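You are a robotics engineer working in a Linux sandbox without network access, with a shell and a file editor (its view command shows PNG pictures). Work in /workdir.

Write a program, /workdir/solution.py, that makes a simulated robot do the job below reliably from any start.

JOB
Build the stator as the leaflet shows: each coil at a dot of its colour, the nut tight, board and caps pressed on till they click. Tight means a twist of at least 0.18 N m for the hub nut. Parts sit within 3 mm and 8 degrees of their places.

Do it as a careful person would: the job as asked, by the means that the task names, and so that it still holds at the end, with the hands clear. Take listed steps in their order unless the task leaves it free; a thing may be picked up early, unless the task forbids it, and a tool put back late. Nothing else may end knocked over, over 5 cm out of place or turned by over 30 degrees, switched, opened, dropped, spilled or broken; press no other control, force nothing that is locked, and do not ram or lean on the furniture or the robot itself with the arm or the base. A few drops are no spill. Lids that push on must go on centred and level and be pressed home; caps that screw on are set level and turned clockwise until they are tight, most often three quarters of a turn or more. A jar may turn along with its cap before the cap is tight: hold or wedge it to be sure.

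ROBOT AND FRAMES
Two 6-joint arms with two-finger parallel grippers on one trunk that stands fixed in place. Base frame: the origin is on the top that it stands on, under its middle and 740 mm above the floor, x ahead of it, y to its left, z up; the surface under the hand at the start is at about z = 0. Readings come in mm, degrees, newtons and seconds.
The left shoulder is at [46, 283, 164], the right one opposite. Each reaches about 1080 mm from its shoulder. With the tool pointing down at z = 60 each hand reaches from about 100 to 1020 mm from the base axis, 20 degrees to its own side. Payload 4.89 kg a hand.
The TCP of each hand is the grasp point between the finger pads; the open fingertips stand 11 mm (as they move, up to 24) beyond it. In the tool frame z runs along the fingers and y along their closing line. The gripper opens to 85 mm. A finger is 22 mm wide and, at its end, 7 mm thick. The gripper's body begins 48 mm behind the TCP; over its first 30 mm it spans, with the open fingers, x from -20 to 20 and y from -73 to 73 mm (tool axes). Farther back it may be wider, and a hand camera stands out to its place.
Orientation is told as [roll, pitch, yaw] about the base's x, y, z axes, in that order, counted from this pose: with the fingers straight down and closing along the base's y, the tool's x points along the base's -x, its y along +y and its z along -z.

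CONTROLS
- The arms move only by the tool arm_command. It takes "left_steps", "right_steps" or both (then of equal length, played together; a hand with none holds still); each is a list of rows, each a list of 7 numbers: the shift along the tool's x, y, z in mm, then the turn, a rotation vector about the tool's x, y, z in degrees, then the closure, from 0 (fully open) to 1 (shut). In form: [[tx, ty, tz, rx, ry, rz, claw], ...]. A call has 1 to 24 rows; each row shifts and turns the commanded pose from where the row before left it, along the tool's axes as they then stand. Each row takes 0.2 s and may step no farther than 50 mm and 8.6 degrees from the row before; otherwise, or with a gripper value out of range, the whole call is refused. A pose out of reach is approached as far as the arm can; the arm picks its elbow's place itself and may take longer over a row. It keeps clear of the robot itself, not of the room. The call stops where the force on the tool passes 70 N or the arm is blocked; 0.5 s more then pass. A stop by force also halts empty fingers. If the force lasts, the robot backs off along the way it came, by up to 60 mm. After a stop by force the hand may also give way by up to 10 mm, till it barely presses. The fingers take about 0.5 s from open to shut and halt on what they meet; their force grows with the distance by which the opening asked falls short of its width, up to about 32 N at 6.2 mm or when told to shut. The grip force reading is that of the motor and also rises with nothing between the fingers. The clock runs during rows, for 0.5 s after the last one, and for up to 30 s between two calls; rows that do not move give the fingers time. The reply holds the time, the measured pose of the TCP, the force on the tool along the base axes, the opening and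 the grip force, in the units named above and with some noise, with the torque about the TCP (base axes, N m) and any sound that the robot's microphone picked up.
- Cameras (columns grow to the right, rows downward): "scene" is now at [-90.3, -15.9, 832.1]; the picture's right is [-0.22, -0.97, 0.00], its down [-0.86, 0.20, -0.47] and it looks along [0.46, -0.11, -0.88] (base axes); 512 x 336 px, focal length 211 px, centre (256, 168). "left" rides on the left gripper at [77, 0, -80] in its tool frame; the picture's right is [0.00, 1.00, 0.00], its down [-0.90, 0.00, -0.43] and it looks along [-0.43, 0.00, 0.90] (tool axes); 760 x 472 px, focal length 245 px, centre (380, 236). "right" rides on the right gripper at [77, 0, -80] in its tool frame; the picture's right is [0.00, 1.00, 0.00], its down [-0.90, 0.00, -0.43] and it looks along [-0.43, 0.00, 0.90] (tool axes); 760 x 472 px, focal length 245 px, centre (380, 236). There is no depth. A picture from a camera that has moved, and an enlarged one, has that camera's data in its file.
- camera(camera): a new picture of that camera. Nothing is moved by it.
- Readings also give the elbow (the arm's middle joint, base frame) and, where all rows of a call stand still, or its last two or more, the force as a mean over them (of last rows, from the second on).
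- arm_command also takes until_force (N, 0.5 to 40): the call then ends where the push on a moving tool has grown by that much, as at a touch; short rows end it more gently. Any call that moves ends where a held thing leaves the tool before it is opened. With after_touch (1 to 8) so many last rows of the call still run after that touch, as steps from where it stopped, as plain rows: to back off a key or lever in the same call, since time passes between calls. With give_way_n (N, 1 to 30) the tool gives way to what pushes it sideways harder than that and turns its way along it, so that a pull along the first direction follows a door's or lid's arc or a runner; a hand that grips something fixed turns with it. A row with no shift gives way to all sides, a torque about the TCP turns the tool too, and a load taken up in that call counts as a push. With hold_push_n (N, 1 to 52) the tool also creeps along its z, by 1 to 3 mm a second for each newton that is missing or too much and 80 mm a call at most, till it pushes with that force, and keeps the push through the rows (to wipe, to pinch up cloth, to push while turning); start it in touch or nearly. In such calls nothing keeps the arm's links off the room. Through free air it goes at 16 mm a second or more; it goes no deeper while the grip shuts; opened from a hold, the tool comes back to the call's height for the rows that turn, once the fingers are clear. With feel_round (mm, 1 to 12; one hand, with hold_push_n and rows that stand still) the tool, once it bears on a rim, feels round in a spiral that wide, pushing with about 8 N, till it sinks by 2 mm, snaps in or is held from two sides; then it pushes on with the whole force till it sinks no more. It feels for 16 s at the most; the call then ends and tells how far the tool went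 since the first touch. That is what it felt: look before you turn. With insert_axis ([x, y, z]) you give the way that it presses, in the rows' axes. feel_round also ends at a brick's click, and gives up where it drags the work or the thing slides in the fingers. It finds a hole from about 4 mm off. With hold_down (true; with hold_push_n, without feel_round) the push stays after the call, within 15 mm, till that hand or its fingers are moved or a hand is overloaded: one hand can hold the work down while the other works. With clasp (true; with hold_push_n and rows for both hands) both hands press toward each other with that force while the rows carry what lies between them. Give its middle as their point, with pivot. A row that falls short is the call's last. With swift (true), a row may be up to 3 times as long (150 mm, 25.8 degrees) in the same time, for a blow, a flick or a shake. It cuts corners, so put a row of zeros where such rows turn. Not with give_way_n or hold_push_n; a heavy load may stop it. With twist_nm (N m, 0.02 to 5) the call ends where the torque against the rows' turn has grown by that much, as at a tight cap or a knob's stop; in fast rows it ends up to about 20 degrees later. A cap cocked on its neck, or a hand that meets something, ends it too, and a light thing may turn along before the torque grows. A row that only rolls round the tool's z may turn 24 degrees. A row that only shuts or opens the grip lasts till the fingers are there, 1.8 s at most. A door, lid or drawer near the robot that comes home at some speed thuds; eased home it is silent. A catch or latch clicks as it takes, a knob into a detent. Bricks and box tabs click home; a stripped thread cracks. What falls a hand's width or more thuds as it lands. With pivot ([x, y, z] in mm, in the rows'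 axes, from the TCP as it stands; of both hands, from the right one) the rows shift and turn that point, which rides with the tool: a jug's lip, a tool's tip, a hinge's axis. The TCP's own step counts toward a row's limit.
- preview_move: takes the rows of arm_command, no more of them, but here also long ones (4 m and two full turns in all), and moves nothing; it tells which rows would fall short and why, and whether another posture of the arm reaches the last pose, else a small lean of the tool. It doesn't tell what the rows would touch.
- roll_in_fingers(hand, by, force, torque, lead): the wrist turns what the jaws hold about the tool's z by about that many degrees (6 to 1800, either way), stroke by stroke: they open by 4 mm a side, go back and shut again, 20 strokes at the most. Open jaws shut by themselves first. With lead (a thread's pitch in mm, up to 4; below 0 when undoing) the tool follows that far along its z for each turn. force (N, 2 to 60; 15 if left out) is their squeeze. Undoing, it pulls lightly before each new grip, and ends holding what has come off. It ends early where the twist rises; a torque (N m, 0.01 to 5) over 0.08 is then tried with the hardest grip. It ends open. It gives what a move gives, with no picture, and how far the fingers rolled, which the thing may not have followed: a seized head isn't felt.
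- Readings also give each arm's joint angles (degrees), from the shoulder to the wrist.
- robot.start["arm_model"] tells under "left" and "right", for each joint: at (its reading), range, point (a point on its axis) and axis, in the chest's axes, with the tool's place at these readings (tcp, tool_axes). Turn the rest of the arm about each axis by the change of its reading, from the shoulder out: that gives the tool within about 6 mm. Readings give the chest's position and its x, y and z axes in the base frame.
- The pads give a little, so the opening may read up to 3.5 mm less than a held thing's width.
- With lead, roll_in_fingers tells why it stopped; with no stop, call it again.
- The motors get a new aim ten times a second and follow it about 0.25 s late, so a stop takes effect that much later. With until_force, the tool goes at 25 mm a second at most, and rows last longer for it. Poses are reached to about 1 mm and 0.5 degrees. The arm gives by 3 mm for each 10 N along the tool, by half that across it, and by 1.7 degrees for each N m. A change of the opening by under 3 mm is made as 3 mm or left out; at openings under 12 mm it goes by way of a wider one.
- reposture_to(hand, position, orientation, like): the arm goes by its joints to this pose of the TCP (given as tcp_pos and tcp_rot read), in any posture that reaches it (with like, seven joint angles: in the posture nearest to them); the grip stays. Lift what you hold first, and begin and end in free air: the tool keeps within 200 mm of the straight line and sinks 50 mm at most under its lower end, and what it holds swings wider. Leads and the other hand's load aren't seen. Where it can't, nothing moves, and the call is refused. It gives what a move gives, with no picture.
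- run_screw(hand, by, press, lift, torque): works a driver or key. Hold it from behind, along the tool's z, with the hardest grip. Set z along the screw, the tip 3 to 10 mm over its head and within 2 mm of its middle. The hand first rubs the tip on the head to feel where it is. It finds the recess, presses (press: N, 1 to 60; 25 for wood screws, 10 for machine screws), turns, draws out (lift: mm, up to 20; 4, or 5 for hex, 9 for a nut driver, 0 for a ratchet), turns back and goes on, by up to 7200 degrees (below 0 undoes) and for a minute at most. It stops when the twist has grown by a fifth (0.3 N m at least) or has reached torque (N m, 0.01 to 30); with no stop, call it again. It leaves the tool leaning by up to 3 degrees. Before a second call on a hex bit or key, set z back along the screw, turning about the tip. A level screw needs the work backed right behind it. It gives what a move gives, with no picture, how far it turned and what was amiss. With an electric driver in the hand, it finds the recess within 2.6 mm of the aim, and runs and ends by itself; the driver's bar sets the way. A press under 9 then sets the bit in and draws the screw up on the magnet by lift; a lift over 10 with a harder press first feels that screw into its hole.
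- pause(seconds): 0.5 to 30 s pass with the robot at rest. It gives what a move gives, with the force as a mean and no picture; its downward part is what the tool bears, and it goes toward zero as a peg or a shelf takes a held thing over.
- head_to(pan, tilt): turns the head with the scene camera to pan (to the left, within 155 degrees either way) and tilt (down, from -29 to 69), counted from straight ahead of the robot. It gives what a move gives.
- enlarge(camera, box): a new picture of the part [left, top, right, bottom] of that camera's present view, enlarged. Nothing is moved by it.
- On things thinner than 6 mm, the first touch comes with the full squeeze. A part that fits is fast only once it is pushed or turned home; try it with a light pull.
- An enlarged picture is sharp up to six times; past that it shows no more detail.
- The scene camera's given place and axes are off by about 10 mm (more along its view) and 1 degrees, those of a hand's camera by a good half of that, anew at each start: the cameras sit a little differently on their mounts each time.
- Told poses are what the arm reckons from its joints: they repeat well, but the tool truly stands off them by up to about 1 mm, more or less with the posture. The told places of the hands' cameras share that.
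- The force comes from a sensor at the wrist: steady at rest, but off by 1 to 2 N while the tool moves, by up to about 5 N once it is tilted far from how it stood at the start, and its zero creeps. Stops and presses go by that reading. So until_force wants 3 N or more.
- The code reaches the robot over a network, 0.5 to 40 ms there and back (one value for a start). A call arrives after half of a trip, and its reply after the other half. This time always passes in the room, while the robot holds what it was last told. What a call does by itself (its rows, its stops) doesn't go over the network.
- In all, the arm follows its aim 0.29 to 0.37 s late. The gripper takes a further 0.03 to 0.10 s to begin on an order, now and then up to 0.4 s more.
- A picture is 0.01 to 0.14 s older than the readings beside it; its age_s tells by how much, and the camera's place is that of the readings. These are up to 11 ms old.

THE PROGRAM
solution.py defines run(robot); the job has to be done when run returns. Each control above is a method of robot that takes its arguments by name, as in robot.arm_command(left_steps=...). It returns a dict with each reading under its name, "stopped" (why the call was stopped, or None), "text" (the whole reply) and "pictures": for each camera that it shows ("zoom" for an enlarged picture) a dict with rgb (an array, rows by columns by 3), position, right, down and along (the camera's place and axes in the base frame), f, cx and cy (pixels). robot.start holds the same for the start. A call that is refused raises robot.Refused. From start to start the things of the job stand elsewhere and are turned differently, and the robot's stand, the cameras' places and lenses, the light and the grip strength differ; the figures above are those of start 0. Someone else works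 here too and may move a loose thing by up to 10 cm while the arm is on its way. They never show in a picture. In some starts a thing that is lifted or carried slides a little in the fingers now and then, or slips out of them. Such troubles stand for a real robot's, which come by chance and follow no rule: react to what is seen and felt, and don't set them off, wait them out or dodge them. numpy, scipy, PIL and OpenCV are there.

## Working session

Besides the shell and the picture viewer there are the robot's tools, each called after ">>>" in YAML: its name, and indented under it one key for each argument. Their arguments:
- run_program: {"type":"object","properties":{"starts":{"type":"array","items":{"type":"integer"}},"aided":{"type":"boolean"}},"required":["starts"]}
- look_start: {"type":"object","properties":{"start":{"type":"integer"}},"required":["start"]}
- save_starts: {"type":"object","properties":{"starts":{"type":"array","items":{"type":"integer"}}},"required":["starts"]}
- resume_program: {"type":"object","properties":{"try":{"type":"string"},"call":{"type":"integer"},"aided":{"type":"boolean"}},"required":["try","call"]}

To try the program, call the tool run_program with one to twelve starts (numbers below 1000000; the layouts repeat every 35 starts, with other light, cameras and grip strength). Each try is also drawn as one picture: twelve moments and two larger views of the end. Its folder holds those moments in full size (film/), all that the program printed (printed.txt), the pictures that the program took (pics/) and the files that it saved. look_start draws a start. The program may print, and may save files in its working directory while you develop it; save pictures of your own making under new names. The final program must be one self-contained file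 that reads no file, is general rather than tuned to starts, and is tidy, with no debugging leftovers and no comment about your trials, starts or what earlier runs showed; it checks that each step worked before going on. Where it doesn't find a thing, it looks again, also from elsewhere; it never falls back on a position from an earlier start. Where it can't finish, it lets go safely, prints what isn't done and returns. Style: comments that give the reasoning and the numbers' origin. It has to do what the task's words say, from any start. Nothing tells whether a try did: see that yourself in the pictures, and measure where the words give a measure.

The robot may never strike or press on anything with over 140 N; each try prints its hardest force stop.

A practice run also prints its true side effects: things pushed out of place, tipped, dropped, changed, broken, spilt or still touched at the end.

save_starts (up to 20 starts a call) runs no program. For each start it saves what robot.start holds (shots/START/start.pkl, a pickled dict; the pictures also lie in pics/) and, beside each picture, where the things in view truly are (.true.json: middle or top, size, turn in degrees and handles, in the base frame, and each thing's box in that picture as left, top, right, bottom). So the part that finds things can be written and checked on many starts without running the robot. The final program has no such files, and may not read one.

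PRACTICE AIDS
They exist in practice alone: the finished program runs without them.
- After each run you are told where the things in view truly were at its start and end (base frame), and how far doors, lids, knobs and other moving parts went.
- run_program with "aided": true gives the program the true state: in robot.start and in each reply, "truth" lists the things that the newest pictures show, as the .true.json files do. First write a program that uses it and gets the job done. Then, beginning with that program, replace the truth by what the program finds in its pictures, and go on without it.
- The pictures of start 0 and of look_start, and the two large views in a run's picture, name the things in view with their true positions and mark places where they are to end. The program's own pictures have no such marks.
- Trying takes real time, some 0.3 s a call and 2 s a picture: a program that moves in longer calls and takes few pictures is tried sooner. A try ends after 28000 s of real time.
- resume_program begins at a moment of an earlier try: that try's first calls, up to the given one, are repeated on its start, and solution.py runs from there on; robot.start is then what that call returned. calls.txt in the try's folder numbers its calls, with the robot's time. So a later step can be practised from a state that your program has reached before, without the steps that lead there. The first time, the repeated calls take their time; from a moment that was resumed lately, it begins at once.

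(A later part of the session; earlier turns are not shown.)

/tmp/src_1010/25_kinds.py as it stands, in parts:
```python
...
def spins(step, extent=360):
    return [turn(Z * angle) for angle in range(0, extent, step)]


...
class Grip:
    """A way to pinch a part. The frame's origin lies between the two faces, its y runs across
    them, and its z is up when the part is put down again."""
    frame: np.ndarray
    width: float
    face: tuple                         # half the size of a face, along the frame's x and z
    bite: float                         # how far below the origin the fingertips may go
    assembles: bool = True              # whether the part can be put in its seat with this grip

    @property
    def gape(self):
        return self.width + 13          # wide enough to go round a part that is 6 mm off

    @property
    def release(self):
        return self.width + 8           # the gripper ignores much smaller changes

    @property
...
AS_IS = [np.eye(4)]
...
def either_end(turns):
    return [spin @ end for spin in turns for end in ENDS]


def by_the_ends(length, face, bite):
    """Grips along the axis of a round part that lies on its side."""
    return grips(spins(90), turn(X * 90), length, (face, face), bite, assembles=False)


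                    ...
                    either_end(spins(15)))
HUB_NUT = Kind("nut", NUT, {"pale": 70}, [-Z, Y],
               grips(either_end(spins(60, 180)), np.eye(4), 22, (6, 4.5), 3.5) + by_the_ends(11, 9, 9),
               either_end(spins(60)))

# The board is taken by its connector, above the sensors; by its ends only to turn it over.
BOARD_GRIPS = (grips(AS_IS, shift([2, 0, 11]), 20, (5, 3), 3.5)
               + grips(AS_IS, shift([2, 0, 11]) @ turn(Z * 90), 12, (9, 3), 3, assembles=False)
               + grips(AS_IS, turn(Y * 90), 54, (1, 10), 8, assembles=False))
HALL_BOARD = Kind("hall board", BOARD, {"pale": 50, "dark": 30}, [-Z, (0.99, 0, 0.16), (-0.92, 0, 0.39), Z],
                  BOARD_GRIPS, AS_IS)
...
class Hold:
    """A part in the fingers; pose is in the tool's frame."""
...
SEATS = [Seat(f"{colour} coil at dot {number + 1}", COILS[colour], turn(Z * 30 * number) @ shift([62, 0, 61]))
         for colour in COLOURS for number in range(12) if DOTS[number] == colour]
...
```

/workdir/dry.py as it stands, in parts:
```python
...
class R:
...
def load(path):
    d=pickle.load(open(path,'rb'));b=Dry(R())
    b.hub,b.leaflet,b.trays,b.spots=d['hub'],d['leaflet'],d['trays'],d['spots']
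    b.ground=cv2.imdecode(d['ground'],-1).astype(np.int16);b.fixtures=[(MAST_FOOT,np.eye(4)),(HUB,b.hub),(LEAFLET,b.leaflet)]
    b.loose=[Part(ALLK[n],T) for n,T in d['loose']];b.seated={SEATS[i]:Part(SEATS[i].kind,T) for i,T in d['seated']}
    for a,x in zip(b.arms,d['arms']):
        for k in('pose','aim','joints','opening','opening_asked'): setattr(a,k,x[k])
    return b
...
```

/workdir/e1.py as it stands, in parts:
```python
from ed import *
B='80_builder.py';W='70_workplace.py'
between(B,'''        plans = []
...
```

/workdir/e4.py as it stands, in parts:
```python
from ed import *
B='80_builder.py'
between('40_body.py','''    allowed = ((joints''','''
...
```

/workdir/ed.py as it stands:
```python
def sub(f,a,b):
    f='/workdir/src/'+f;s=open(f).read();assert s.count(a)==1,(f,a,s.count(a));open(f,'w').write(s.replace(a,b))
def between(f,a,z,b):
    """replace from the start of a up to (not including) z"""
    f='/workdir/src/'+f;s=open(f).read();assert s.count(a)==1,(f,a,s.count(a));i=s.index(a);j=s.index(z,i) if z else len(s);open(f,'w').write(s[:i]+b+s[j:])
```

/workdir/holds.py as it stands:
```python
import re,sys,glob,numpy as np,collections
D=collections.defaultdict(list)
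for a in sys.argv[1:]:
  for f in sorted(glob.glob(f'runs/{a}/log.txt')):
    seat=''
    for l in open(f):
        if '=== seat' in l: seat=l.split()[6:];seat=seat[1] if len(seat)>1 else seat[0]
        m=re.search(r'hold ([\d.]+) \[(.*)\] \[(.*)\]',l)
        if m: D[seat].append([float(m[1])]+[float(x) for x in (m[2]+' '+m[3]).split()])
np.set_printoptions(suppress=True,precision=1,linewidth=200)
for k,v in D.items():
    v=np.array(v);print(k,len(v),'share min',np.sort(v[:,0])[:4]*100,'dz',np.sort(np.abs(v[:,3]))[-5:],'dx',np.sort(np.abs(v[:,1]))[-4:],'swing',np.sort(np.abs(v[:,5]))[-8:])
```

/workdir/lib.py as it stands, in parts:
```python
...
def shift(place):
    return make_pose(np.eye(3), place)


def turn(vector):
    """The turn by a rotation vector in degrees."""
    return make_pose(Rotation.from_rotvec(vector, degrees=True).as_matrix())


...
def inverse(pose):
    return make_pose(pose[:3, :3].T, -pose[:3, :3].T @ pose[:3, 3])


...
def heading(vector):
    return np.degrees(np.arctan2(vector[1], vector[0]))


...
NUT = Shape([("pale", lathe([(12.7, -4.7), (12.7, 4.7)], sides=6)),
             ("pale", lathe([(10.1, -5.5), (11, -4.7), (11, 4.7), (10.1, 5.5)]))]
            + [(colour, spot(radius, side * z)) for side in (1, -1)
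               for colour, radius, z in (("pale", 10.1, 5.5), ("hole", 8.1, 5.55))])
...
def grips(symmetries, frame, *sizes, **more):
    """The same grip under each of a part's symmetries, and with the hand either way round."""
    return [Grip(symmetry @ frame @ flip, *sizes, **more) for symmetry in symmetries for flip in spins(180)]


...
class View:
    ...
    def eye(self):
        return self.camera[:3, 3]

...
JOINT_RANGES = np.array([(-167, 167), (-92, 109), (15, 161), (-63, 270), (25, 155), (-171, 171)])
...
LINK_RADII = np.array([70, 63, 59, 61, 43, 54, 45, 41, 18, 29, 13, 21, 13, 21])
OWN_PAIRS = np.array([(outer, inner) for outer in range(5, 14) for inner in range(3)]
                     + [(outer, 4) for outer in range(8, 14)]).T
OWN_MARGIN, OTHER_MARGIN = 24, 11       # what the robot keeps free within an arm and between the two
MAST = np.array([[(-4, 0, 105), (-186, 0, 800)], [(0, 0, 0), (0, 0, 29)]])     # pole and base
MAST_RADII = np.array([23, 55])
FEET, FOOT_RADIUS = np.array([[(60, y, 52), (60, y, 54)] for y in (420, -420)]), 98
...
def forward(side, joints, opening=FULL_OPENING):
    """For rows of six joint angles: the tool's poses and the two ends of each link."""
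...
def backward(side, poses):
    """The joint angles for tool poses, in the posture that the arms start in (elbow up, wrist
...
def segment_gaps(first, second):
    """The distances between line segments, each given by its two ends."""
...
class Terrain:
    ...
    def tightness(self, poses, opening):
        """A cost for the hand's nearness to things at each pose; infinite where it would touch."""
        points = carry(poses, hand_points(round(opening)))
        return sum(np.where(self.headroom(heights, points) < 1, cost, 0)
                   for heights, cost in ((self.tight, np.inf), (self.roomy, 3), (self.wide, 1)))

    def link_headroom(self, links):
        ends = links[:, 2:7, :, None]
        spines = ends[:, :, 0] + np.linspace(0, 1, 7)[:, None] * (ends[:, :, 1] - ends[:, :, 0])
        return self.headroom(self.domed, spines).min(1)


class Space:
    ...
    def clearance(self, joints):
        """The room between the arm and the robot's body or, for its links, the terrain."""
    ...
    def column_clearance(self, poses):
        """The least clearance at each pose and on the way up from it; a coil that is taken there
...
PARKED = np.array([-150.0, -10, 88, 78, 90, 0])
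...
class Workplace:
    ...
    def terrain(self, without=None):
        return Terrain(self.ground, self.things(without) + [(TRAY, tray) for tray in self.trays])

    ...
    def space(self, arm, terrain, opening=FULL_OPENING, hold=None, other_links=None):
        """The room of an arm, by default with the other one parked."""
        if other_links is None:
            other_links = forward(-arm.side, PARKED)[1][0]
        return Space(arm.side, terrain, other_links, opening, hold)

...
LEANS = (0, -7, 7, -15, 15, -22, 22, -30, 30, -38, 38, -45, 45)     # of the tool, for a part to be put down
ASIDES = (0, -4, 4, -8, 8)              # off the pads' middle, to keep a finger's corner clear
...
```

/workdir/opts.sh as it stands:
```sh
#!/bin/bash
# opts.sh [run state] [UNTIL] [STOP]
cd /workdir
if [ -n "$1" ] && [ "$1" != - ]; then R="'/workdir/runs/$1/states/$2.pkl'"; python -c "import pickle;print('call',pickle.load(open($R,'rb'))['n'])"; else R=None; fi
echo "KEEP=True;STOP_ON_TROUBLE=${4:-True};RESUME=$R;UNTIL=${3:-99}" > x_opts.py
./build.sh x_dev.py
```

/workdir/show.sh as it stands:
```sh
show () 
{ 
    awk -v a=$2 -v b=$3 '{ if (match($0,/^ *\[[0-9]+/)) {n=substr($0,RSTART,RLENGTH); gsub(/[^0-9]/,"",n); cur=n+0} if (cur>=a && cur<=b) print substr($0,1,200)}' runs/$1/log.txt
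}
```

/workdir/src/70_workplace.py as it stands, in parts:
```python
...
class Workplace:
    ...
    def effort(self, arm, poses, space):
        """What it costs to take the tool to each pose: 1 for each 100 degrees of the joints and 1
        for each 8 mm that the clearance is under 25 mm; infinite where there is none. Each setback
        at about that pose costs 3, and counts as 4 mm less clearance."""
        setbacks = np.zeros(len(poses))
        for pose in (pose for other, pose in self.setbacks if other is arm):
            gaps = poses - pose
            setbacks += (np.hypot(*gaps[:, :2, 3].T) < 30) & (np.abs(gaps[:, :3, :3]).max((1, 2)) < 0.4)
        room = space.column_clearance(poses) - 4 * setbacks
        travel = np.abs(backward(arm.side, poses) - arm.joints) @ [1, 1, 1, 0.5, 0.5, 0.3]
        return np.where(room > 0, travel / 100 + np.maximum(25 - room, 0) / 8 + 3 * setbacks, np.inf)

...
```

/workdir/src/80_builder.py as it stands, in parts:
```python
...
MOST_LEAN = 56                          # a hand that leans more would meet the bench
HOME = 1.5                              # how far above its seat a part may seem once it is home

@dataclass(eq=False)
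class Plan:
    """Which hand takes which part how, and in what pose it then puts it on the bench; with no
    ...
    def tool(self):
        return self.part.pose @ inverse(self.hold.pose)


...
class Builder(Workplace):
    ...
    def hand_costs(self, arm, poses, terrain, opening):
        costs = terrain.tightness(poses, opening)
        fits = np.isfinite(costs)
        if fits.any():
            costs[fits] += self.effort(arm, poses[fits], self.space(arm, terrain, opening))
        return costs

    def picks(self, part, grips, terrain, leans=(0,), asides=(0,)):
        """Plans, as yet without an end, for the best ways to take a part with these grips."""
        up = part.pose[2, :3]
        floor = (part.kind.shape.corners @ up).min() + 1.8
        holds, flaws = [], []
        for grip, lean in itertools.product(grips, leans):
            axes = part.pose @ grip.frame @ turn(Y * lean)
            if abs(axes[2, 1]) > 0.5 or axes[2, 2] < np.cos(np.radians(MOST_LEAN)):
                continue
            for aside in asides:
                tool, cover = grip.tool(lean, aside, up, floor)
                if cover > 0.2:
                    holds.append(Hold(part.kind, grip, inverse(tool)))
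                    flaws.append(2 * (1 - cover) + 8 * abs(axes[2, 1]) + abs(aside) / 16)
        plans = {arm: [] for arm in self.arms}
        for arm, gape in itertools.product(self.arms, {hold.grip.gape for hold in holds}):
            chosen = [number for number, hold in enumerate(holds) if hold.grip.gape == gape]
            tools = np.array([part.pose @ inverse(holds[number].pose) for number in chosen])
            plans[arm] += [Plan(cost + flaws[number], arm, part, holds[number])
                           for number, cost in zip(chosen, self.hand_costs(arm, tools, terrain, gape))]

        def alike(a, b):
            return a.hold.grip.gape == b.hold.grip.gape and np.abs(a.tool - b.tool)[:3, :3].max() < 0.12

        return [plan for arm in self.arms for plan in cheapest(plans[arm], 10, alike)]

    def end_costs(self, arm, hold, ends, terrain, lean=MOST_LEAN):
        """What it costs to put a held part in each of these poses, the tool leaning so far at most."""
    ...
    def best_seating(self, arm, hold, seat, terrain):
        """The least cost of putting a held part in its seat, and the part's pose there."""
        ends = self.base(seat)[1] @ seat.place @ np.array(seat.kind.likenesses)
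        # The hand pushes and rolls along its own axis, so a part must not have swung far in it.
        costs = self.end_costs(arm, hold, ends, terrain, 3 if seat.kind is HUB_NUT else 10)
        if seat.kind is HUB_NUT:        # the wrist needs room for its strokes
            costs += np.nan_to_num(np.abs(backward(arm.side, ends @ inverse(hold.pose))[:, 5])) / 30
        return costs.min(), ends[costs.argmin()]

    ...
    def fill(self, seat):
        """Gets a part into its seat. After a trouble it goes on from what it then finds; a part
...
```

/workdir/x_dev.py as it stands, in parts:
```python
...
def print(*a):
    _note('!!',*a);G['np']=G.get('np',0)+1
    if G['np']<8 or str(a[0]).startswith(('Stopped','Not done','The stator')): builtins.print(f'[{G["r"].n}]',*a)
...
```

```bash
cd /workdir; . show.sh; show 030_start1 395 530 | cut -c1-260; echo; show 030_start67 0 130 | grep -v '^\[.*\(look\|grip\|hold\|base\|touch\|confirm\)' | cut -c1-600;  show 030_start67 370 420; echo; show 030_start2 232 262
```

```text
[395 908s 1315r] hold 0.84 [ 0.03 -0.2  -0.59] [ 0.01 -0.1  -0.01]
[396 908s 1317r] base 0.89 [149.47 -59.63  73.4 ] [-0.26  0.2   0.62  0.05 -0.19 -0.09]
[400 916s 1331r] touch 9.30 [-0.7 -1.   0.2] 
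[401 980s 1434r] roll 4.50 None 1060.00 34.00
[402 1040s 1539r] roll -0.00 None 900.00 34.00
[403 1073s 1624r] roll -0.30 the twist at the wrist rose to the torque asked for 209.00 33.30
[406 1077s 1629r] confirm 0.98 [ 0.1  -0.43  0.3   0.43 -0.52 40.61]
[406 1077s 1629r] === seat 15 hall board
[414 1109s 1657r] look hall board 0.69 [ -52.96 -376.86    0.05] [-0.13  0.16  0.06 -0.   -0.04  0.97]
[415 1109s 1658r] refused left [ -59.34 -369.47   34.75] [ 0.3  -0.23 -0.93] [2.94]
[418 1119s 1666r] look hall board 0.66 [ -53.07 -376.4     0.06] [ 0.3   0.37  0.01 -0.04  0.04 -0.05]
!! no hand can take the hall board to its seat
[418 1119s 1666r] trouble
[421 1126s 1680r] search [('hall board', array([ -53., -377.,   -0.]), np.float64(0.24))]
[423 1139s 1696r] search [('hall board', array([-289., -579.,   15.]), np.float64(0.33))]
!! no hand can take the hall board to its seat
[423 1139s 1696r] trouble
[429 1168s 1721r] search []
[432 1179s 1733r] search []
[453 1226s 1778r] trays [(array([ 265.79, -315.62]), np.float64(104.0)), (array([273.79, 204.38]), np.float64(76.0))] 276
[453 1226s 1801r] search [('hall board', array([ -53., -376.,   -0.]), np.float64(0.15))]
[485 1344s 1900r] trays [(array([ 265.79, -315.62]), np.float64(104.0)), (array([269.79, 204.38]), np.float64(76.0))] 280
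[485 1344s 1926r] search [('hall board', array([ -53., -376.,   -0.]), np.float64(0.21))]
[517 1463s 2026r] trays [(array([ 265.79, -315.62]), np.float64(104.0)), (array([269.79, 204.38]), np.float64(76.0))] 231
[517 1463s 2049r] search [('hall board', array([ -53., -376.,   -0.]), np.float64(0.21))]
[524 1514s 2090r] look hall board 0.66 [ -52.96 -376.4     0.08] [ 0.12 -0.34  0.08 -0.04  0.04 -0.31]
!! no hand can take the hall board to its seat
[524 1514s 2090r] trouble
[527 1522s 2106r] search []
[529 1536s 2124r] search []

[21 42s 40r] left [-0.69 -1.43 -8.99 -0.07  0.22 -1.02] [150.09  41.06] -179.75 0.16
[41 92s 82r] right [ 0.85 -2.35 -0.55  0.16 -0.3  -0.52] [150.05  39.88] -179.91 0.09
[41 92s 82r] leaflet [-65.03 -25.71] 179.09 0.65 key 0.09
[67 158s 140r] trays [(array([294.05, 295.88]), np.float64(104.0)), (array([ 322.05, -204.12]), np.float64(74.0))] 259
[67 158s 231r] search [('yellow coil', array([ 335., -282.,   28.]), np.float64(0.58)), ('blue coil', array([ 354., -215.,   28.]), np.float64(0.41)), ('terminal plate', array([  28., -155.,   -0.]), 
[95 262s 310r] trays [(array([294.05, 295.88]), np.float64(104.0)), (array([ 322.05, -204.12]), np.float64(76.0))] 202
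[95 262s 559r] search [('yellow coil', array([ 335., -282.,   28.]), np.float64(0.58)), ('blue coil', array([ 354., -215.,   28.]), np.float64(0.41)), ('green coil', array([ 264., -261.,   28.]), np.f
[95 262s 559r] === seat 0 yellow coil at dot 1
[115 330s 618r] === seat 1 yellow coil at dot 2
[371 872s 1242r] confirm 0.87 [-0.04  0.14 -0.1   0.15  0.27 -0.05]
[371 872s 1242r] === seat 13 spacer
[373 878s 1248r] look spacer 0.91 [151.47 376.78   6.06] [-0.19 -0.58 -0.03 -0.01 -0.08  0.37]
[374 878s 1251r] refused right [165.23 373.16  28.31] [-0.25  0.07 -0.97] [2.2]
[376 884s 1256r] look spacer 0.86 [151.66 376.61   5.99] [ 0.18 -0.17 -0.06  0.01 -0.03  0.82]
[377 884s 1258r] refused right [166.43 372.94  26.92] [-0.69  0.17 -0.71] [0.92]
[380 896s 1268r] look spacer 0.88 [151.44 376.91   6.05] [-0.22  0.31  0.06  0.04  0.08 -1.76]
[381 896s 1269r] refused right [166.11 372.78  26.95] [-0.68  0.19 -0.71] [1.3]
!! no hand can take the spacer to its seat
[381 896s 1270r] trouble
[384 904s 1276r] search [('spacer', array([152., 377.,   6.]), np.float64(0.31))]
[387 913s 1284r] look spacer 0.92 [151.34 376.43   6.06] [-1.02 -0.65 -0.03 -0.03 -0.05  0.3 ]
[394 925s 1294r] grip right 22.70 [ 0.04 -0.56  0.69 -0.08  0.04  0.02] [ 0.8 -0.5  1.2]
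[397 933s 1306r] hold 0.90 [-0.2  -0.05 -0.12] [ 0.18  0.24 -0.46]
[401 943s 1318r] down 0.25 [ 0.7 -0.1  1.1]
[405 952s 1326r] look spacer 0.82 [-89.65 279.71   6.  ] [  0.19  -0.3   -0.1   -0.02  -0.06 -31.01]
[412 964s 1336r] grip right 22.70 [ 0.28  0.39  0.12  0.32 -0.26 -0.31] [-0.1 -0.8  0.7]
[414 969s 1344r] hold 0.94 [-0.06 -0.14  0.1 ] [-0.1   0.24  0.01]
[415 969s 1345r] base 0.87 [150.28  39.79  73.22] [-0.15 -0.11  0.26 -0.06  0.03  0.  ]
[419 980s 1360r] touch -0.22 [ 0.8 -0.4  0.9] 

[238 588s 888r] grip left 22.00 [-0.36 -0.77  1.2   0.01 -0.09  0.22] [-0.2  0.4  0.4]
[241 595s 899r] hold 0.87 [-0.14 -0.   -0.88] [-0.05 -0.88 -0.06]
!! the green coil at dot 9 cannot be put in as it is held
[241 595s 899r] trouble
!! the green coil at dot 9 cannot be put in as it is held
[242 598s 902r] trouble
[245 604s 910r] hold 0.89 [-0.23  0.    0.06] [0.   0.07 0.18]
[250 616s 924r] down 1.13 [-0.1  0.4  0.3]
[254 622s 931r] look green coil 0.70 [ 189.54 -100.42   23.97] [-0.38  0.2   0.07 -0.04  0.02  0.03]
[261 634s 940r] grip left 22.00 [ 0.23 -0.47 -0.84  0.08 -0.06  0.03] [0.2 1.5 2.7]
```

```bash
cd /workdir && cat > t18.py <<'E'
from dry import *
run,st,name=sys.argv[1:4]
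b=load(f'runs/{run}/states/{st}.pkl')
part=[p for p in b.loose if p.kind.name==name][0];kind=part.kind;T=b.terrain(without=part)
N='base shoulder upper elbow fore w1 w2 w3 cam box padA knA padB knB'.split()
def why(side,q,op):
    L=forward(side,q[None],op)[1];O=forward(-side,PARKED)[1][0];r={}
    o,i=OWN_PAIRS;g=(segment_gaps(L[:,o],L[:,i])-LINK_RADII[o]-LINK_RADII[i]-OWN_MARGIN)[0]
    for a,c,x in zip(o,i,g): r[f'{N[a]}/own {N[c]}']=x
    g=(segment_gaps(L[:,1:,None],np.concatenate([MAST,O]))-LINK_RADII[1:,None]-np.r_[MAST_RADII,LINK_RADII+OTHER_MARGIN])[0]
    for a in range(13):
        for c,n in enumerate(['pole','mastbase']+N): r[f'{N[a+1]}/{n}']=g[a,c]
    g=(segment_gaps(L[:,4:,None],FEET)-LINK_RADII[4:,None]-FOOT_RADIUS)[0].min(1)
    for a in range(10): r[f'{N[a+4]}/foot']=g[a]
    for k,x in enumerate(3*np.minimum(q-JOINT_RANGES[:,0],JOINT_RANGES[:,1]-q)): r[f'joint{k}']=x
    r['terrain']=T.link_headroom(L)[0]
    return [(k,round(float(v))) for k,v in sorted(r.items(),key=lambda e:e[1])[:3]]
if __name__=='__main__':
  up=part.pose[2,:3];floor=(kind.shape.corners@up).min()+1.8;R=[]
  for gi,g in enumerate(kind.grips):
    for lean in range(-56,57,4):
        ax=part.pose@g.frame@turn(Y*lean)
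        if abs(ax[2,1])>.5 or ax[2,2]<.55: continue
        for aside in (0,-4,4,-8,8,-12,12):
            tool,cover=g.tool(lean,aside,up,floor);P=(part.pose@tool)[None]
            if cover<.2: continue
            for a in b.arms:
                c=b.space(a,T,g.gape).column_clearance(P)[0]
                if np.isfinite(c): R.append((c,a.name,gi,lean,aside,round(cover,2),T.tightness(P,g.gape)[0],a.side,P,g.gape))
  R.sort(key=lambda r:-r[0]);seen=collections.Counter()
  for r in R:
    seen[r[1:3]]+=1
    if seen[r[1:3]]<4 and r[0]>-40:
        q=backward(r[7],r[8])[0];print(round(r[0],1),r[1:7],q.round(),why(r[7],q,r[9]))
E
OMP_NUM_THREADS=1 python t18.py 030_start1 15 'hall board'; grep -n "preview" runs/030_start1/calls.txt | tail -3 | cut -c1-300
```

```text
17.8 ('left', 3, -20, 4, np.float64(0.21), np.float64(inf)) [ 94.  48.  74. 133. 106.  54.] [('padA/foot', 18), ('terrain', 18), ('knA/foot', 21)]
17.2 ('left', 3, -12, 8, np.float64(0.31), np.float64(inf)) [ 92.  48.  70. 126. 100.  53.] [('knA/foot', 17), ('padA/foot', 19), ('box/base', 22)]
16.8 ('left', 3, -8, 12, np.float64(0.26), np.float64(inf)) [ 91.  49.  68. 122.  96.  53.] [('box/base', 17), ('knA/foot', 17), ('box/foot', 19)]
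1.8 ('left', 2, 20, -4, np.float64(0.21), np.float64(1.0)) [  94.   48.   74.  133.  106. -126.] [('cam/base', 2), ('padB/foot', 18), ('terrain', 18)]
-0.4 ('left', 2, 24, 8, np.float64(0.4), np.float64(0.0)) [  94.   49.   74.  137.  110. -127.] [('cam/base', 0), ('terrain', 3), ('padB/foot', 7)]
-1.6 ('left', 2, 24, 4, np.float64(0.38), np.float64(1.0)) [  95.   48.   75.  137.  110. -126.] [('terrain', -2), ('cam/base', 4), ('padB/foot', 11)]
-11.2 ('right', 0, -44, -4, np.float64(0.26), np.float64(0.0)) [171. -13. 160. 122. 127. 128.] [('joint0', -11), ('w1/own base', -8), ('knB/foot', -7)]
-11.2 ('right', 1, 44, 4, np.float64(0.26), np.float64(0.0)) [171. -13. 160. 122. 127. -52.] [('joint0', -11), ('w1/own base', -8), ('knA/foot', -7)]
-12.4 ('right', 3, -24, 0, np.float64(0.3), np.float64(inf)) [114. -32. 158. 105. 101. 154.] [('box/own shoulder', -5), ('terrain', -5), ('w1/own base', 3)]
-12.4 ('right', 0, -48, -12, np.float64(0.37), np.float64(0.0)) [171. -10. 160. 122. 130. 130.] [('joint0', -12), ('knB/foot', -12), ('knB/own base', -9)]
-12.4 ('right', 1, 48, 12, np.float64(0.37), np.float64(0.0)) [171. -10. 160. 122. 130. -50.] [('joint0', -12), ('knA/foot', -12), ('knA/own base', -9)]
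-14.4 ('right', 0, -44, -8, np.float64(0.6), np.float64(0.0)) [169. -14. 161. 123. 128. 126.] [('w1/own base', -14), ('knB/foot', -10), ('w1/own upper', -10)]
-14.4 ('right', 1, 44, 8, np.float64(0.6), np.float64(0.0)) [169. -14. 161. 123. 128. -54.] [('w1/own base', -14), ('knA/foot', -10), ('w1/own upper', -10)]
-16.7 ('right', 3, -20, 4, np.float64(0.21), np.float64(inf)) [112. -38. 160. 104. 100. 152.] [('box/own shoulder', -13), ('w1/own base', -8), ('w1/own upper', -2)]
-17.0 ('right', 3, -24, -4, np.float64(0.38), np.float64(inf)) [113. -34. 159. 104. 101. 154.] [('box/own shoulder', -10), ('w1/own base', 0), ('box/own upper', 3)]
-21.4 ('left', 0, -8, 12, np.float64(0.25), np.float64(0.0)) [ 91.  58.  48. 100.  95. 142.] [('elbow/pole', -21), ('upper/pole', -19), ('knB/foot', -19)]
-21.4 ('left', 1, 8, -12, np.float64(0.25), np.float64(0.0)) [ 91.  58.  48. 100.  95. -38.] [('elbow/pole', -21), ('upper/pole', -19), ('knA/foot', -19)]
-21.5 ('left', 0, -8, 8, np.float64(0.51), np.float64(0.0)) [ 90.  57.  50. 100.  95. 142.] [('knB/foot', -22), ('elbow/pole', -19), ('upper/pole', -17)]
-21.5 ('left', 1, 8, -8, np.float64(0.51), np.float64(0.0)) [ 90.  57.  50. 100.  95. -38.] [('knA/foot', -22), ('elbow/pole', -19), ('upper/pole', -17)]
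-22.3 ('left', 1, 4, -12, np.float64(0.36), np.float64(0.0)) [ 90.  55.  54. 106.  92. -39.] [('knA/foot', -22), ('elbow/pole', -13), ('knA/base', -13)]
-22.3 ('left', 0, -4, 12, np.float64(0.36), np.float64(0.0)) [ 90.  55.  54. 106.  92. 141.] [('knB/foot', -22), ('elbow/pole', -13), ('knB/base', -13)]
-28.7 ('right', 2, 28, 4, np.float64(0.36), np.float64(1.0)) [116. -27. 157. 104. 102. -23.] [('cam/own shoulder', -29), ('terrain', -21), ('cam/own base', -11)]
-31.0 ('right', 2, 28, 0, np.float64(0.25), np.float64(4.0)) [116. -26. 156. 105. 102. -23.] [('terrain', -31), ('cam/own shoulder', -24), ('cam/own base', -6)]
-33.5 ('right', 2, 28, 8, np.float64(0.36), np.float64(1.0)) [115. -28. 157. 103. 102. -24.] [('cam/own shoulder', -34), ('terrain', -21), ('cam/own base', -15)]
364:364 829.4 s preview_move
388:388 892.5 s preview_move
415:415 1110.1 s preview_move
```

```bash
cd /workdir && cat > t19.py <<'E'
from t18 import *
up=part.pose[2,:3];floor=(kind.shape.corners@up).min()+1.8
for skew,roll in itertools.product((-24,-12,0,12,24),(-10,0,10)):
  R=[]
  for gi,g in enumerate(kind.grips[:4]):
    g=replace(g,frame=g.frame@turn(Z*skew)@turn(X*roll))
    for lean in LEANS:
        ax=part.pose@g.frame@turn(Y*lean)
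        for aside in ASIDES:
            tool,cover=g.tool(lean,aside,up,floor);P=(part.pose@tool)[None]
            if cover<.2 or not np.isfinite(T.tightness(P,g.gape)[0]): continue
            for a in b.arms:
                c=b.space(a,T,g.gape).column_clearance(P)[0]
                if np.isfinite(c): R.append((c,a.name,gi,lean,aside,round(float(cover),2),a.side,P,g.gape))
  r=max(R,key=lambda r:r[0]);q=backward(r[6],r[7])[0];print(skew,roll,round(r[0],1),r[1:6],q.round(),why(r[6],q,r[8]))
print(b.leaflet[:2,3],heading(b.leaflet[:3,0]))
E
OMP_NUM_THREADS=1 python t19.py 030_start1 15 'hall board'
```

```text
-24 -10 12.3 ('left', 2, 15, -8, 0.22) [  94.   49.   71.  128.  106. -151.] [('knB/foot', 12), ('padB/foot', 13), ('cam/base', 22)]
-24 0 6.3 ('left', 2, 22, 0, 0.35) [  92.   46.   81.  146.  101. -152.] [('knB/foot', 6), ('padB/foot', 7), ('cam/base', 9)]
-24 10 7.7 ('left', 2, 30, 0, 0.22) [  90.   44.   91.  166.   96. -151.] [('padB/foot', 9), ('cam/base', 10), ('knB/foot', 10)]
-12 -10 13.2 ('left', 2, 15, -8, 0.22) [  95.   50.   66.  121.  107. -138.] [('cam/base', 13), ('padB/foot', 17), ('knB/foot', 17)]
-12 0 5.1 ('left', 2, 22, 0, 0.35) [  93.   47.   78.  141.  105. -139.] [('cam/base', 5), ('padB/foot', 11), ('knB/foot', 13)]
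-12 10 3.7 ('left', 2, 30, 8, 0.33) [  92.   46.   87.  162.  103. -139.] [('padB/foot', 5), ('cam/base', 6), ('knB/foot', 10)]
0 -10 4.4 ('left', 2, 15, -8, 0.22) [  95.   53.   61.  114.  108. -125.] [('cam/base', 4), ('elbow/pole', 9), ('upper/pole', 15)]
0 0 3.0 ('left', 3, -7, 0, 0.74) [ 90.  50.  66. 121.  95.  52.] [('box/base', 3), ('knA/foot', 4), ('box/foot', 7)]
0 10 5.9 ('left', 3, -15, 0, 0.53) [ 94.  53.  60. 114. 108.  54.] [('elbow/pole', 6), ('upper/pole', 11), ('padA/foot', 12)]
12 -10 3.6 ('left', 3, -7, 0, 0.74) [ 89.  46.  76. 134.  92.  63.] [('box/base', 4), ('box/foot', 6), ('knA/foot', 11)]
12 0 20.7 ('left', 3, -15, 8, 0.22) [ 93.  50.  68. 124. 104.  66.] [('elbow/pole', 21), ('upper/pole', 23), ('padA/foot', 24)]
12 10 3.9 ('left', 2, 22, 0, 0.35) [  94.   47.   79.  144.  106. -113.] [('cam/base', 4), ('terrain', 6), ('padB/foot', 19)]
24 -10 22.5 ('left', 3, -15, 8, 0.22) [ 93.  47.  75. 135. 103.  79.] [('padB/foot', 23), ('knB/foot', 24), ('padA/foot', 28)]
24 0 13.1 ('left', 3, -15, 8, 0.22) [ 94.  51.  64. 118. 105.  79.] [('elbow/pole', 13), ('upper/pole', 17), ('padB/foot', 23)]
24 10 14.9 ('right', 3, -38, -4, 0.3) [142. -11. 152. 108. 112. 166.] [('joint5', 15), ('padB/own base', 17), ('padB/foot', 19)]
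[-80.26 -67.25] 179.66099283013762
```

View /workdir/runs/030_start1/film.png

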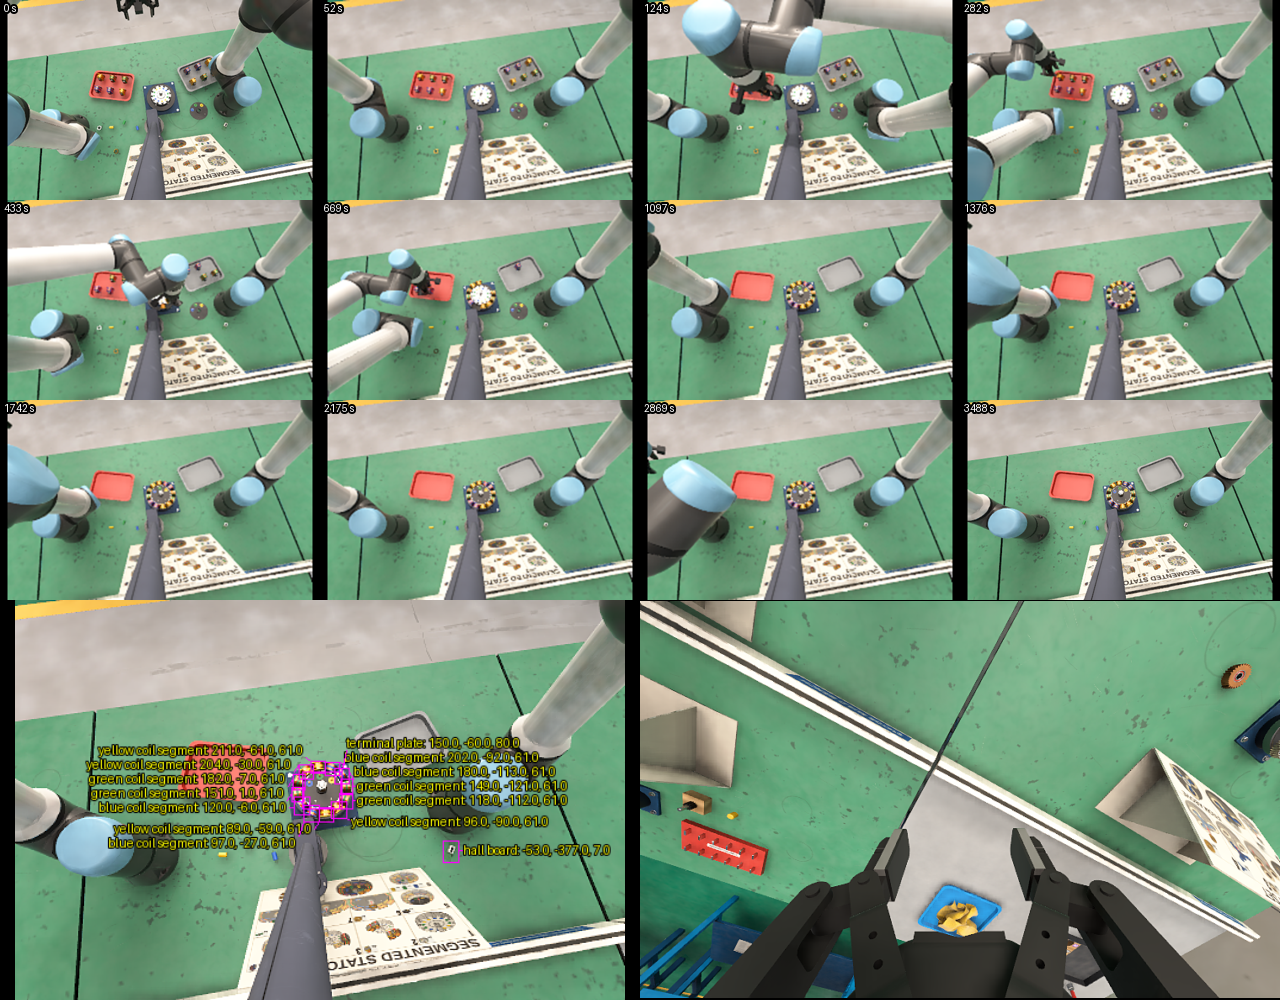

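```bash
cd /workdir && . show.sh; show 030_start0 452 485 | cut -c1-330; python holds.py '030*'; grep -h "TEXT\|stopped=" runs/030_*/log.txt | cut -c1-300 | head -20; grep -h " felt " runs/030_*/log.txt | wc -l
```

```text
[452 1241s 1772r] touch 2.95 [ 0.  -1.3 -0.2] 
[454 1245s 1786r] press 20 -1.05 [-0.7 -1.6  5.6] snap
[457 1249s 1793r] confirm 0.87 [-0.1   0.15  0.28 -0.14 -0.12 -0.04]
[457 1249s 1793r] === seat 16 blue cap
[460 1261s 1802r] look blue cap 0.97 [ 389.17 -358.4     6.52] [-0.03 -0.34  0.13  0.21 -0.01 -0.  ]
[467 1274s 1811r] grip right 6.00 [-1.03 -0.12  0.1   0.06  0.42  0.03] [ 0.4 -3.1  0.9]
!! the fingers shut to 6 mm on the blue cap
[467 1274s 1811r] trouble
[470 1282s 1818r] search [('blue cap', array([ 436., -395.,    6.]), np.float64(0.81))]
[472 1287s 1825r] look blue cap 0.94 [ 436.8 -395.4    6.5] [-0.01 -0.77  0.22  1.21  0.03  0.  ]
[479 1301s 1837r] grip right 12.80 [-0.44  0.2   1.46  0.07 -0.02  0.2 ] [ 0.  -1.2 -0.1]
[481 1306s 1843r] hold 0.86 [-0.13  0.02 -0.17] [-0.    0.57  0.01]
coil 77 share min [85. 86. 87. 87.] dz [1.  3.6 3.7 5.2 5.5] dx [0.5 0.5 0.5 0.6] swing [0.5 0.5 0.7 0.7 0.8 0.8 0.9 1.3]
plate 6 share min [89. 90. 91. 92.] dz [0.1 0.1 0.2 0.2 0.2] dx [0.1 0.1 0.2 0.4] swing [0.  0.1 0.1 0.2 0.2 0.2]
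spacer 7 share min [86. 88. 89. 90.] dz [0.1 0.1 0.1 0.4 0.5] dx [0.1 0.2 0.2 0.3] swing [0.  0.2 0.2 0.2 0.3 0.3 0.8]
nut 6 share min [78. 83. 83. 84.] dz [0.3 0.4 0.5 0.6 1.7] dx [0.1 0.1 0.1 0.1] swing [0.1 0.2 0.3 0.5 0.5 0.6]
board 6 share min [77. 79. 81. 81.] dz [0.1 0.1 0.5 0.9 1.5] dx [0.1 0.1 0.2 1.3] swing [0.1 0.2 0.3 0.3 0.4 0.4]
cap 35 share min [54. 58. 61. 62.] dz [0.6 0.6 0.8 0.8 1.9] dx [0.1 0.1 0.1 0.2] swing [0.9 0.9 0.9 1.2 1.4 1.4 5.6 7.1]
   [274] arm_command stopped=stopped in row 3 (left hand): it sank and bears again, or is held from two sides; the commanded pose is now the measured one heard=None
   [389] arm_command stopped=stopped in row 3 (right hand): it sank and bears again, or is held from two sides; the commanded pose is now the measured one heard=None
   [410] arm_command stopped=stopped in row 3 (right hand): it sank and bears again, or is held from two sides; the commanded pose is now the measured one heard=None
   [396] arm_command stopped=stopped in row 3 (right hand): it sank and bears again, or is held from two sides; the commanded pose is now the measured one heard=None
   [485] arm_command stopped=stopped in row 3 (right hand): it sank and bears again, or is held from two sides; the commanded pose is now the measured one heard=None
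   [557] arm_command stopped=stopped in row 3 (left hand): it sank and bears again, or is held from two sides; the commanded pose is now the measured one heard=None
   [177] arm_command stopped=stopped in row 3 (right hand): it sank and bears again, or is held from two sides; the commanded pose is now the measured one heard=None
   [238] arm_command stopped=stopped in row 3 (right hand): it sank and bears again, or is held from two sides; the commanded pose is now the measured one heard=None
   [303] arm_command stopped=stopped in row 3 (right hand): it sank and bears again, or is held from two sides; the commanded pose is now the measured one heard=None
9
```

```bash
cd /workdir && for f in runs/030_*/log.txt; do echo $f; awk '/=== seat/{s=$0} / hold /{h=$0} / touch /{t=$0} / felt /{sub(/.*seat/,"",s); sub(/.*hold/,"",h); sub(/.*touch/,"",t); x=$0; sub(/.*felt/,"",x); print "  " s " |hold" h " |touch" t " |felt" x}' $f; done | cut -c1-220
```

```text
runs/030_start0/log.txt
   7 green coil at dot 10 |hold 0.94 [-0.2  -0.27  3.64] [-0.02 -0.77  0.14] |touch 22.34 [-1.2  0.4 -1.7]  |felt -0.06 [-0.2  0.1 -0.1]
   12 terminal plate |hold 0.92 [-0.14 -0.34 -0.05] [ 0.16 -0.12  0.02] |touch 22.70 [ 0.2 -1.1 -0.4]  |felt -0.00 [ 2.1 -0.7  0. ]
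   13 spacer |hold 0.88 [-0.28 -0.3   0.13] [-0.03  0.35  0.03] |touch 8.52 [ 0.6 -0.4 -0.4]  |felt -0.48 [ 1.7 -1.7  0.3]
runs/030_start1/log.txt
runs/030_start2/log.txt
   12 terminal plate |hold 0.89 [-0.03 -0.42 -0.11] [ 0.12  0.03 -0.22] |touch 23.28 [ 0.3  0.3 -0.9]  |felt 0.18 [ 0.6  1.2 -0.4]
   16 blue cap |hold 0.62 [-0.06  0.09 -0.45] [-0.05 -0.94 -0.01] |touch 9.37 [-0.5 -0.3  0.1]  |felt 1.97 [-0.3 -0.7  1.1]
   17 green cap |hold 0.78 [0.06 0.19 0.62] [-0.06  1.39  0.01] |touch 7.87 [0.  0.7 1. ]  |felt 0.57 [0.3 0.  2.5]
runs/030_start49/log.txt
runs/030_start54/log.txt
runs/030_start67/log.txt
   3 yellow coil at dot 8 |hold 0.93 [-0.09 -0.01  0.25] [-0.18 -0.71  0.03] |touch 21.95 [ 0.7 -0.8  0.8]  |felt -0.35 [ 0.2 -0.8  0.9]
   6 green coil at dot 9 |hold 0.93 [-0.23  0.09  0.11] [-0.05 -0.34  0.06] |touch 21.61 [ 0.8 -0.7  0.1]  |felt -0.59 [ 0.4 -0.7  1. ]
   9 blue coil at dot 6 |hold 0.94 [ 0.02 -0.35 -0.01] [ 0.27  0.46 -0.36] |touch 21.23 [ 0.6 -0.5 -1. ]  |felt -0.37 [-1.5  0.   0.6]
```

```bash
cd /workdir && cat > e5.py <<'E'
from ed import *
B='80_builder.py';K='25_kinds.py'
sub(K,'''    assembles: bool = True              # whether the part can be put in its seat with this grip
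''','''    assembles: bool = True              # whether the part can be put in its seat with this grip
    skew: float = 0.0                   # the hand comes turned by this; the pads then turn the part
''')
sub(K,'''@dataclass(eq=False)
class Kind:''','''def askew(square):
    """The same grips with the hand a little off square, for a part in a tight corner."""
    return [replace(grip, assembles=False, skew=skew) for grip in square for skew in (-12, 12)]


@dataclass(eq=False)
class Kind:''')
sub(K,'''HUB_NUT = Kind("nut", NUT, {"pale": 70}, [-Z, Y],
               grips(either_end(spins(60, 180)), np.eye(4), 22, (6, 4.5), 3.5) + by_the_ends(11, 9, 9),
               either_end(spins(60)))
''','''NUT_GRIPS = grips(either_end(spins(60, 180)), np.eye(4), 22, (6, 4.5), 3.5)
HUB_NUT = Kind("nut", NUT, {"pale": 70}, [-Z, Y], NUT_GRIPS + askew(NUT_GRIPS) + by_the_ends(11, 9, 9),
               either_end(spins(60)))
''')
sub(K,'''               + grips(AS_IS, shift([2, 0, 11]) @ turn(Z * 90), 12, (9, 3), 3, assembles=False)
               + grips(AS_IS, turn(Y * 90), 54, (1, 10), 8, assembles=False))
''','''               + grips(AS_IS, shift([2, 0, 11]) @ turn(Z * 90), 12, (9, 3), 3, assembles=False))
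BOARD_GRIPS += askew(BOARD_GRIPS) + grips(AS_IS, turn(Y * 90), 54, (1, 10), 8, assembles=False)
''')
sub(B,'''        return self.part.pose @ inverse(self.hold.pose)
''','''        grip = self.hold.grip
        return self.part.pose @ grip.frame @ turn(Z * grip.skew) @ inverse(self.hold.pose @ grip.frame)
''')
between(B,'''        holds, flaws = [], []''','''        def alike(a, b):''','''        options = []
        for grip, lean in itertools.product(grips, leans):
            axes = part.pose @ grip.frame @ turn(Y * lean)
            if abs(axes[2, 1]) > 0.5 or axes[2, 2] < np.cos(np.radians(MOST_LEAN)):
                continue
            for aside in asides:
                tool, cover = grip.tool(lean, aside, up, floor)
                if cover > 0.2:
                    flaws = 2 * (1 - cover) + 8 * abs(axes[2, 1]) + abs(aside) / 16 + abs(grip.skew) / 6
                    options.append(Plan(flaws, None, part, Hold(part.kind, grip, inverse(tool))))
        plans = {arm: [] for arm in self.arms}
        for gape in {option.hold.grip.gape for option in options}:
            chosen = [option for option in options if option.hold.grip.gape == gape]
            tools = np.array([option.tool for option in chosen])
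            for arm in self.arms:
                plans[arm] += [replace(option, cost=option.cost + cost, arm=arm)
                               for option, cost in zip(chosen, self.hand_costs(arm, tools, terrain, gape))]

''')
sub(B,'''        costs = self.end_costs(arm, hold, ends, terrain, 3 if''','''        costs = self.end_costs(arm, hold, shift(Z * HOME) @ ends, terrain, 3 if''')
E
python e5.py; ./build.sh; cat > t17.py <<'E'
from dry import *
run,st=sys.argv[1:3]
b=load(f'runs/{run}/states/{st}.pkl')
op=b.plan
def plan(parts,seat):
    t=time.time();p=op(parts,seat)
    print('plan',seat.name,p.arm.name,round(p.cost,1),p.part.pose[:3,3].round(),p.hold.kind.grips.index(p.hold.grip),p.hold.grip.skew,p.tool[:3,2].round(2),b.space(p.arm,b.terrain(),p.hold.grip.gape).column_clearance(p.tool[None]).round(),None if p.end is None else (p.end[:3,3].round(),p.end[:3,2].round(1)),round(time.time()-t,1))
    return p
b.plan=plan
b.fill(SEATS[int(st)])
E
OMP_NUM_THREADS=1 python t17.py 030_start1 15;OMP_NUM_THREADS=1 python t17.py 030_start67 13; OMP_NUM_THREADS=1 python dry.py '030*'
```

```text
plan hall board left 14.9 [ -53. -377.   -0.] 2 0.0 [ 0.29 -0.23 -0.93] [3.] (array([ 350., -100.,    0.]), array([0., 0., 1.])) 0.6
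plan hall board left 9.4 [ -53. -377.   -0.] 2 0.0 [ 0.29 -0.23 -0.93] [3.] (array([ 350., -100.,    0.]), array([0., 0., 1.])) 0.3
plan hall board left 5.6 [ 350. -100.    0.] 1 0.0 [ 0.  0. -1.] [99.] None 0.0
plan hall board left 5.0 [ 350. -100.    0.] 1 0.0 [ 0.  0. -1.] [99.] None 0.0
plan spacer right 9.6 [152. 377.   6.] 44 0.0 [-0.25  0.07 -0.97] [2.] (array([-90., 280.,   6.]), array([0., 0., 1.])) 1.4
plan spacer right 7.9 [152. 377.   6.] 44 0.0 [-0.25  0.07 -0.97] [2.] (array([430., 360.,   6.]), array([0., 0., 1.])) 1.3
plan spacer right 6.0 [430. 360.   6.] 44 0.0 [ 0.  0. -1.] [56.] None 0.2
plan spacer right 6.0 [430. 360.   6.] 44 0.0 [ 0.  0. -1.] [56.] None 0.2
start0 8s {'rows': 1748, 'relay coil': 1, 'relay cap': 2} FAIL [] {}
start1 14s {'rows': 2057, 'relay board': 1, 'relay cap': 4} FAIL [] {}
start2 8s {'rows': 1711, 'relay coil': 1, 'relay cap': 2} FAIL [] {}
start49 13s {'rows': 1754, 'relay board': 1, 'relay cap': 4} FAIL [] {}
start54 15s {'rows': 2103, 'relay coil': 1, 'relay cap': 5} FAIL [] {}
start67 15s {'rows': 1828, 'relay spacer': 1, 'relay cap': 5} FAIL [] {}
```

```bash
cd /workdir && cat > e6.py <<'E'
from ed import *
W='70_workplace.py'
between(W,'''        """What it costs to take the tool to each pose''','''        setbacks = np.zeros''','''        """What it costs to take the tool to each pose: 1 for each 100 degrees of the joints, and up
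        to 6 as the clearance shrinks; infinite where there is none. Each setback at about that pose
        costs 3, and counts as 4 mm less clearance."""
''')
sub(W,'''travel / 100 + np.maximum(25 - room, 0) / 8 + 3 * setbacks''','''travel / 100 + np.interp(room, [0, 10, 25], [6, 2, 0]) + 3 * setbacks''')
E
python e6.py; ./build.sh; OMP_NUM_THREADS=1 python t17.py 030_start1 15 | head -1;OMP_NUM_THREADS=1 python t17.py 030_start67 13 | head -1; ./opts.sh - - 99 False
```

```text
plan hall board left 15.9 [ -53. -377.   -0.] 11 12 [ 0.23 -0.12 -0.97] [12.] (array([ 350., -100.,    0.]), array([0., 0., 1.])) 0.6
plan spacer right 11.8 [152. 377.   6.] 44 0.0 [-0.25  0.07 -0.97] [2.] (array([-90., 280.,   6.]), array([0., 0., 1.])) 1.5
```

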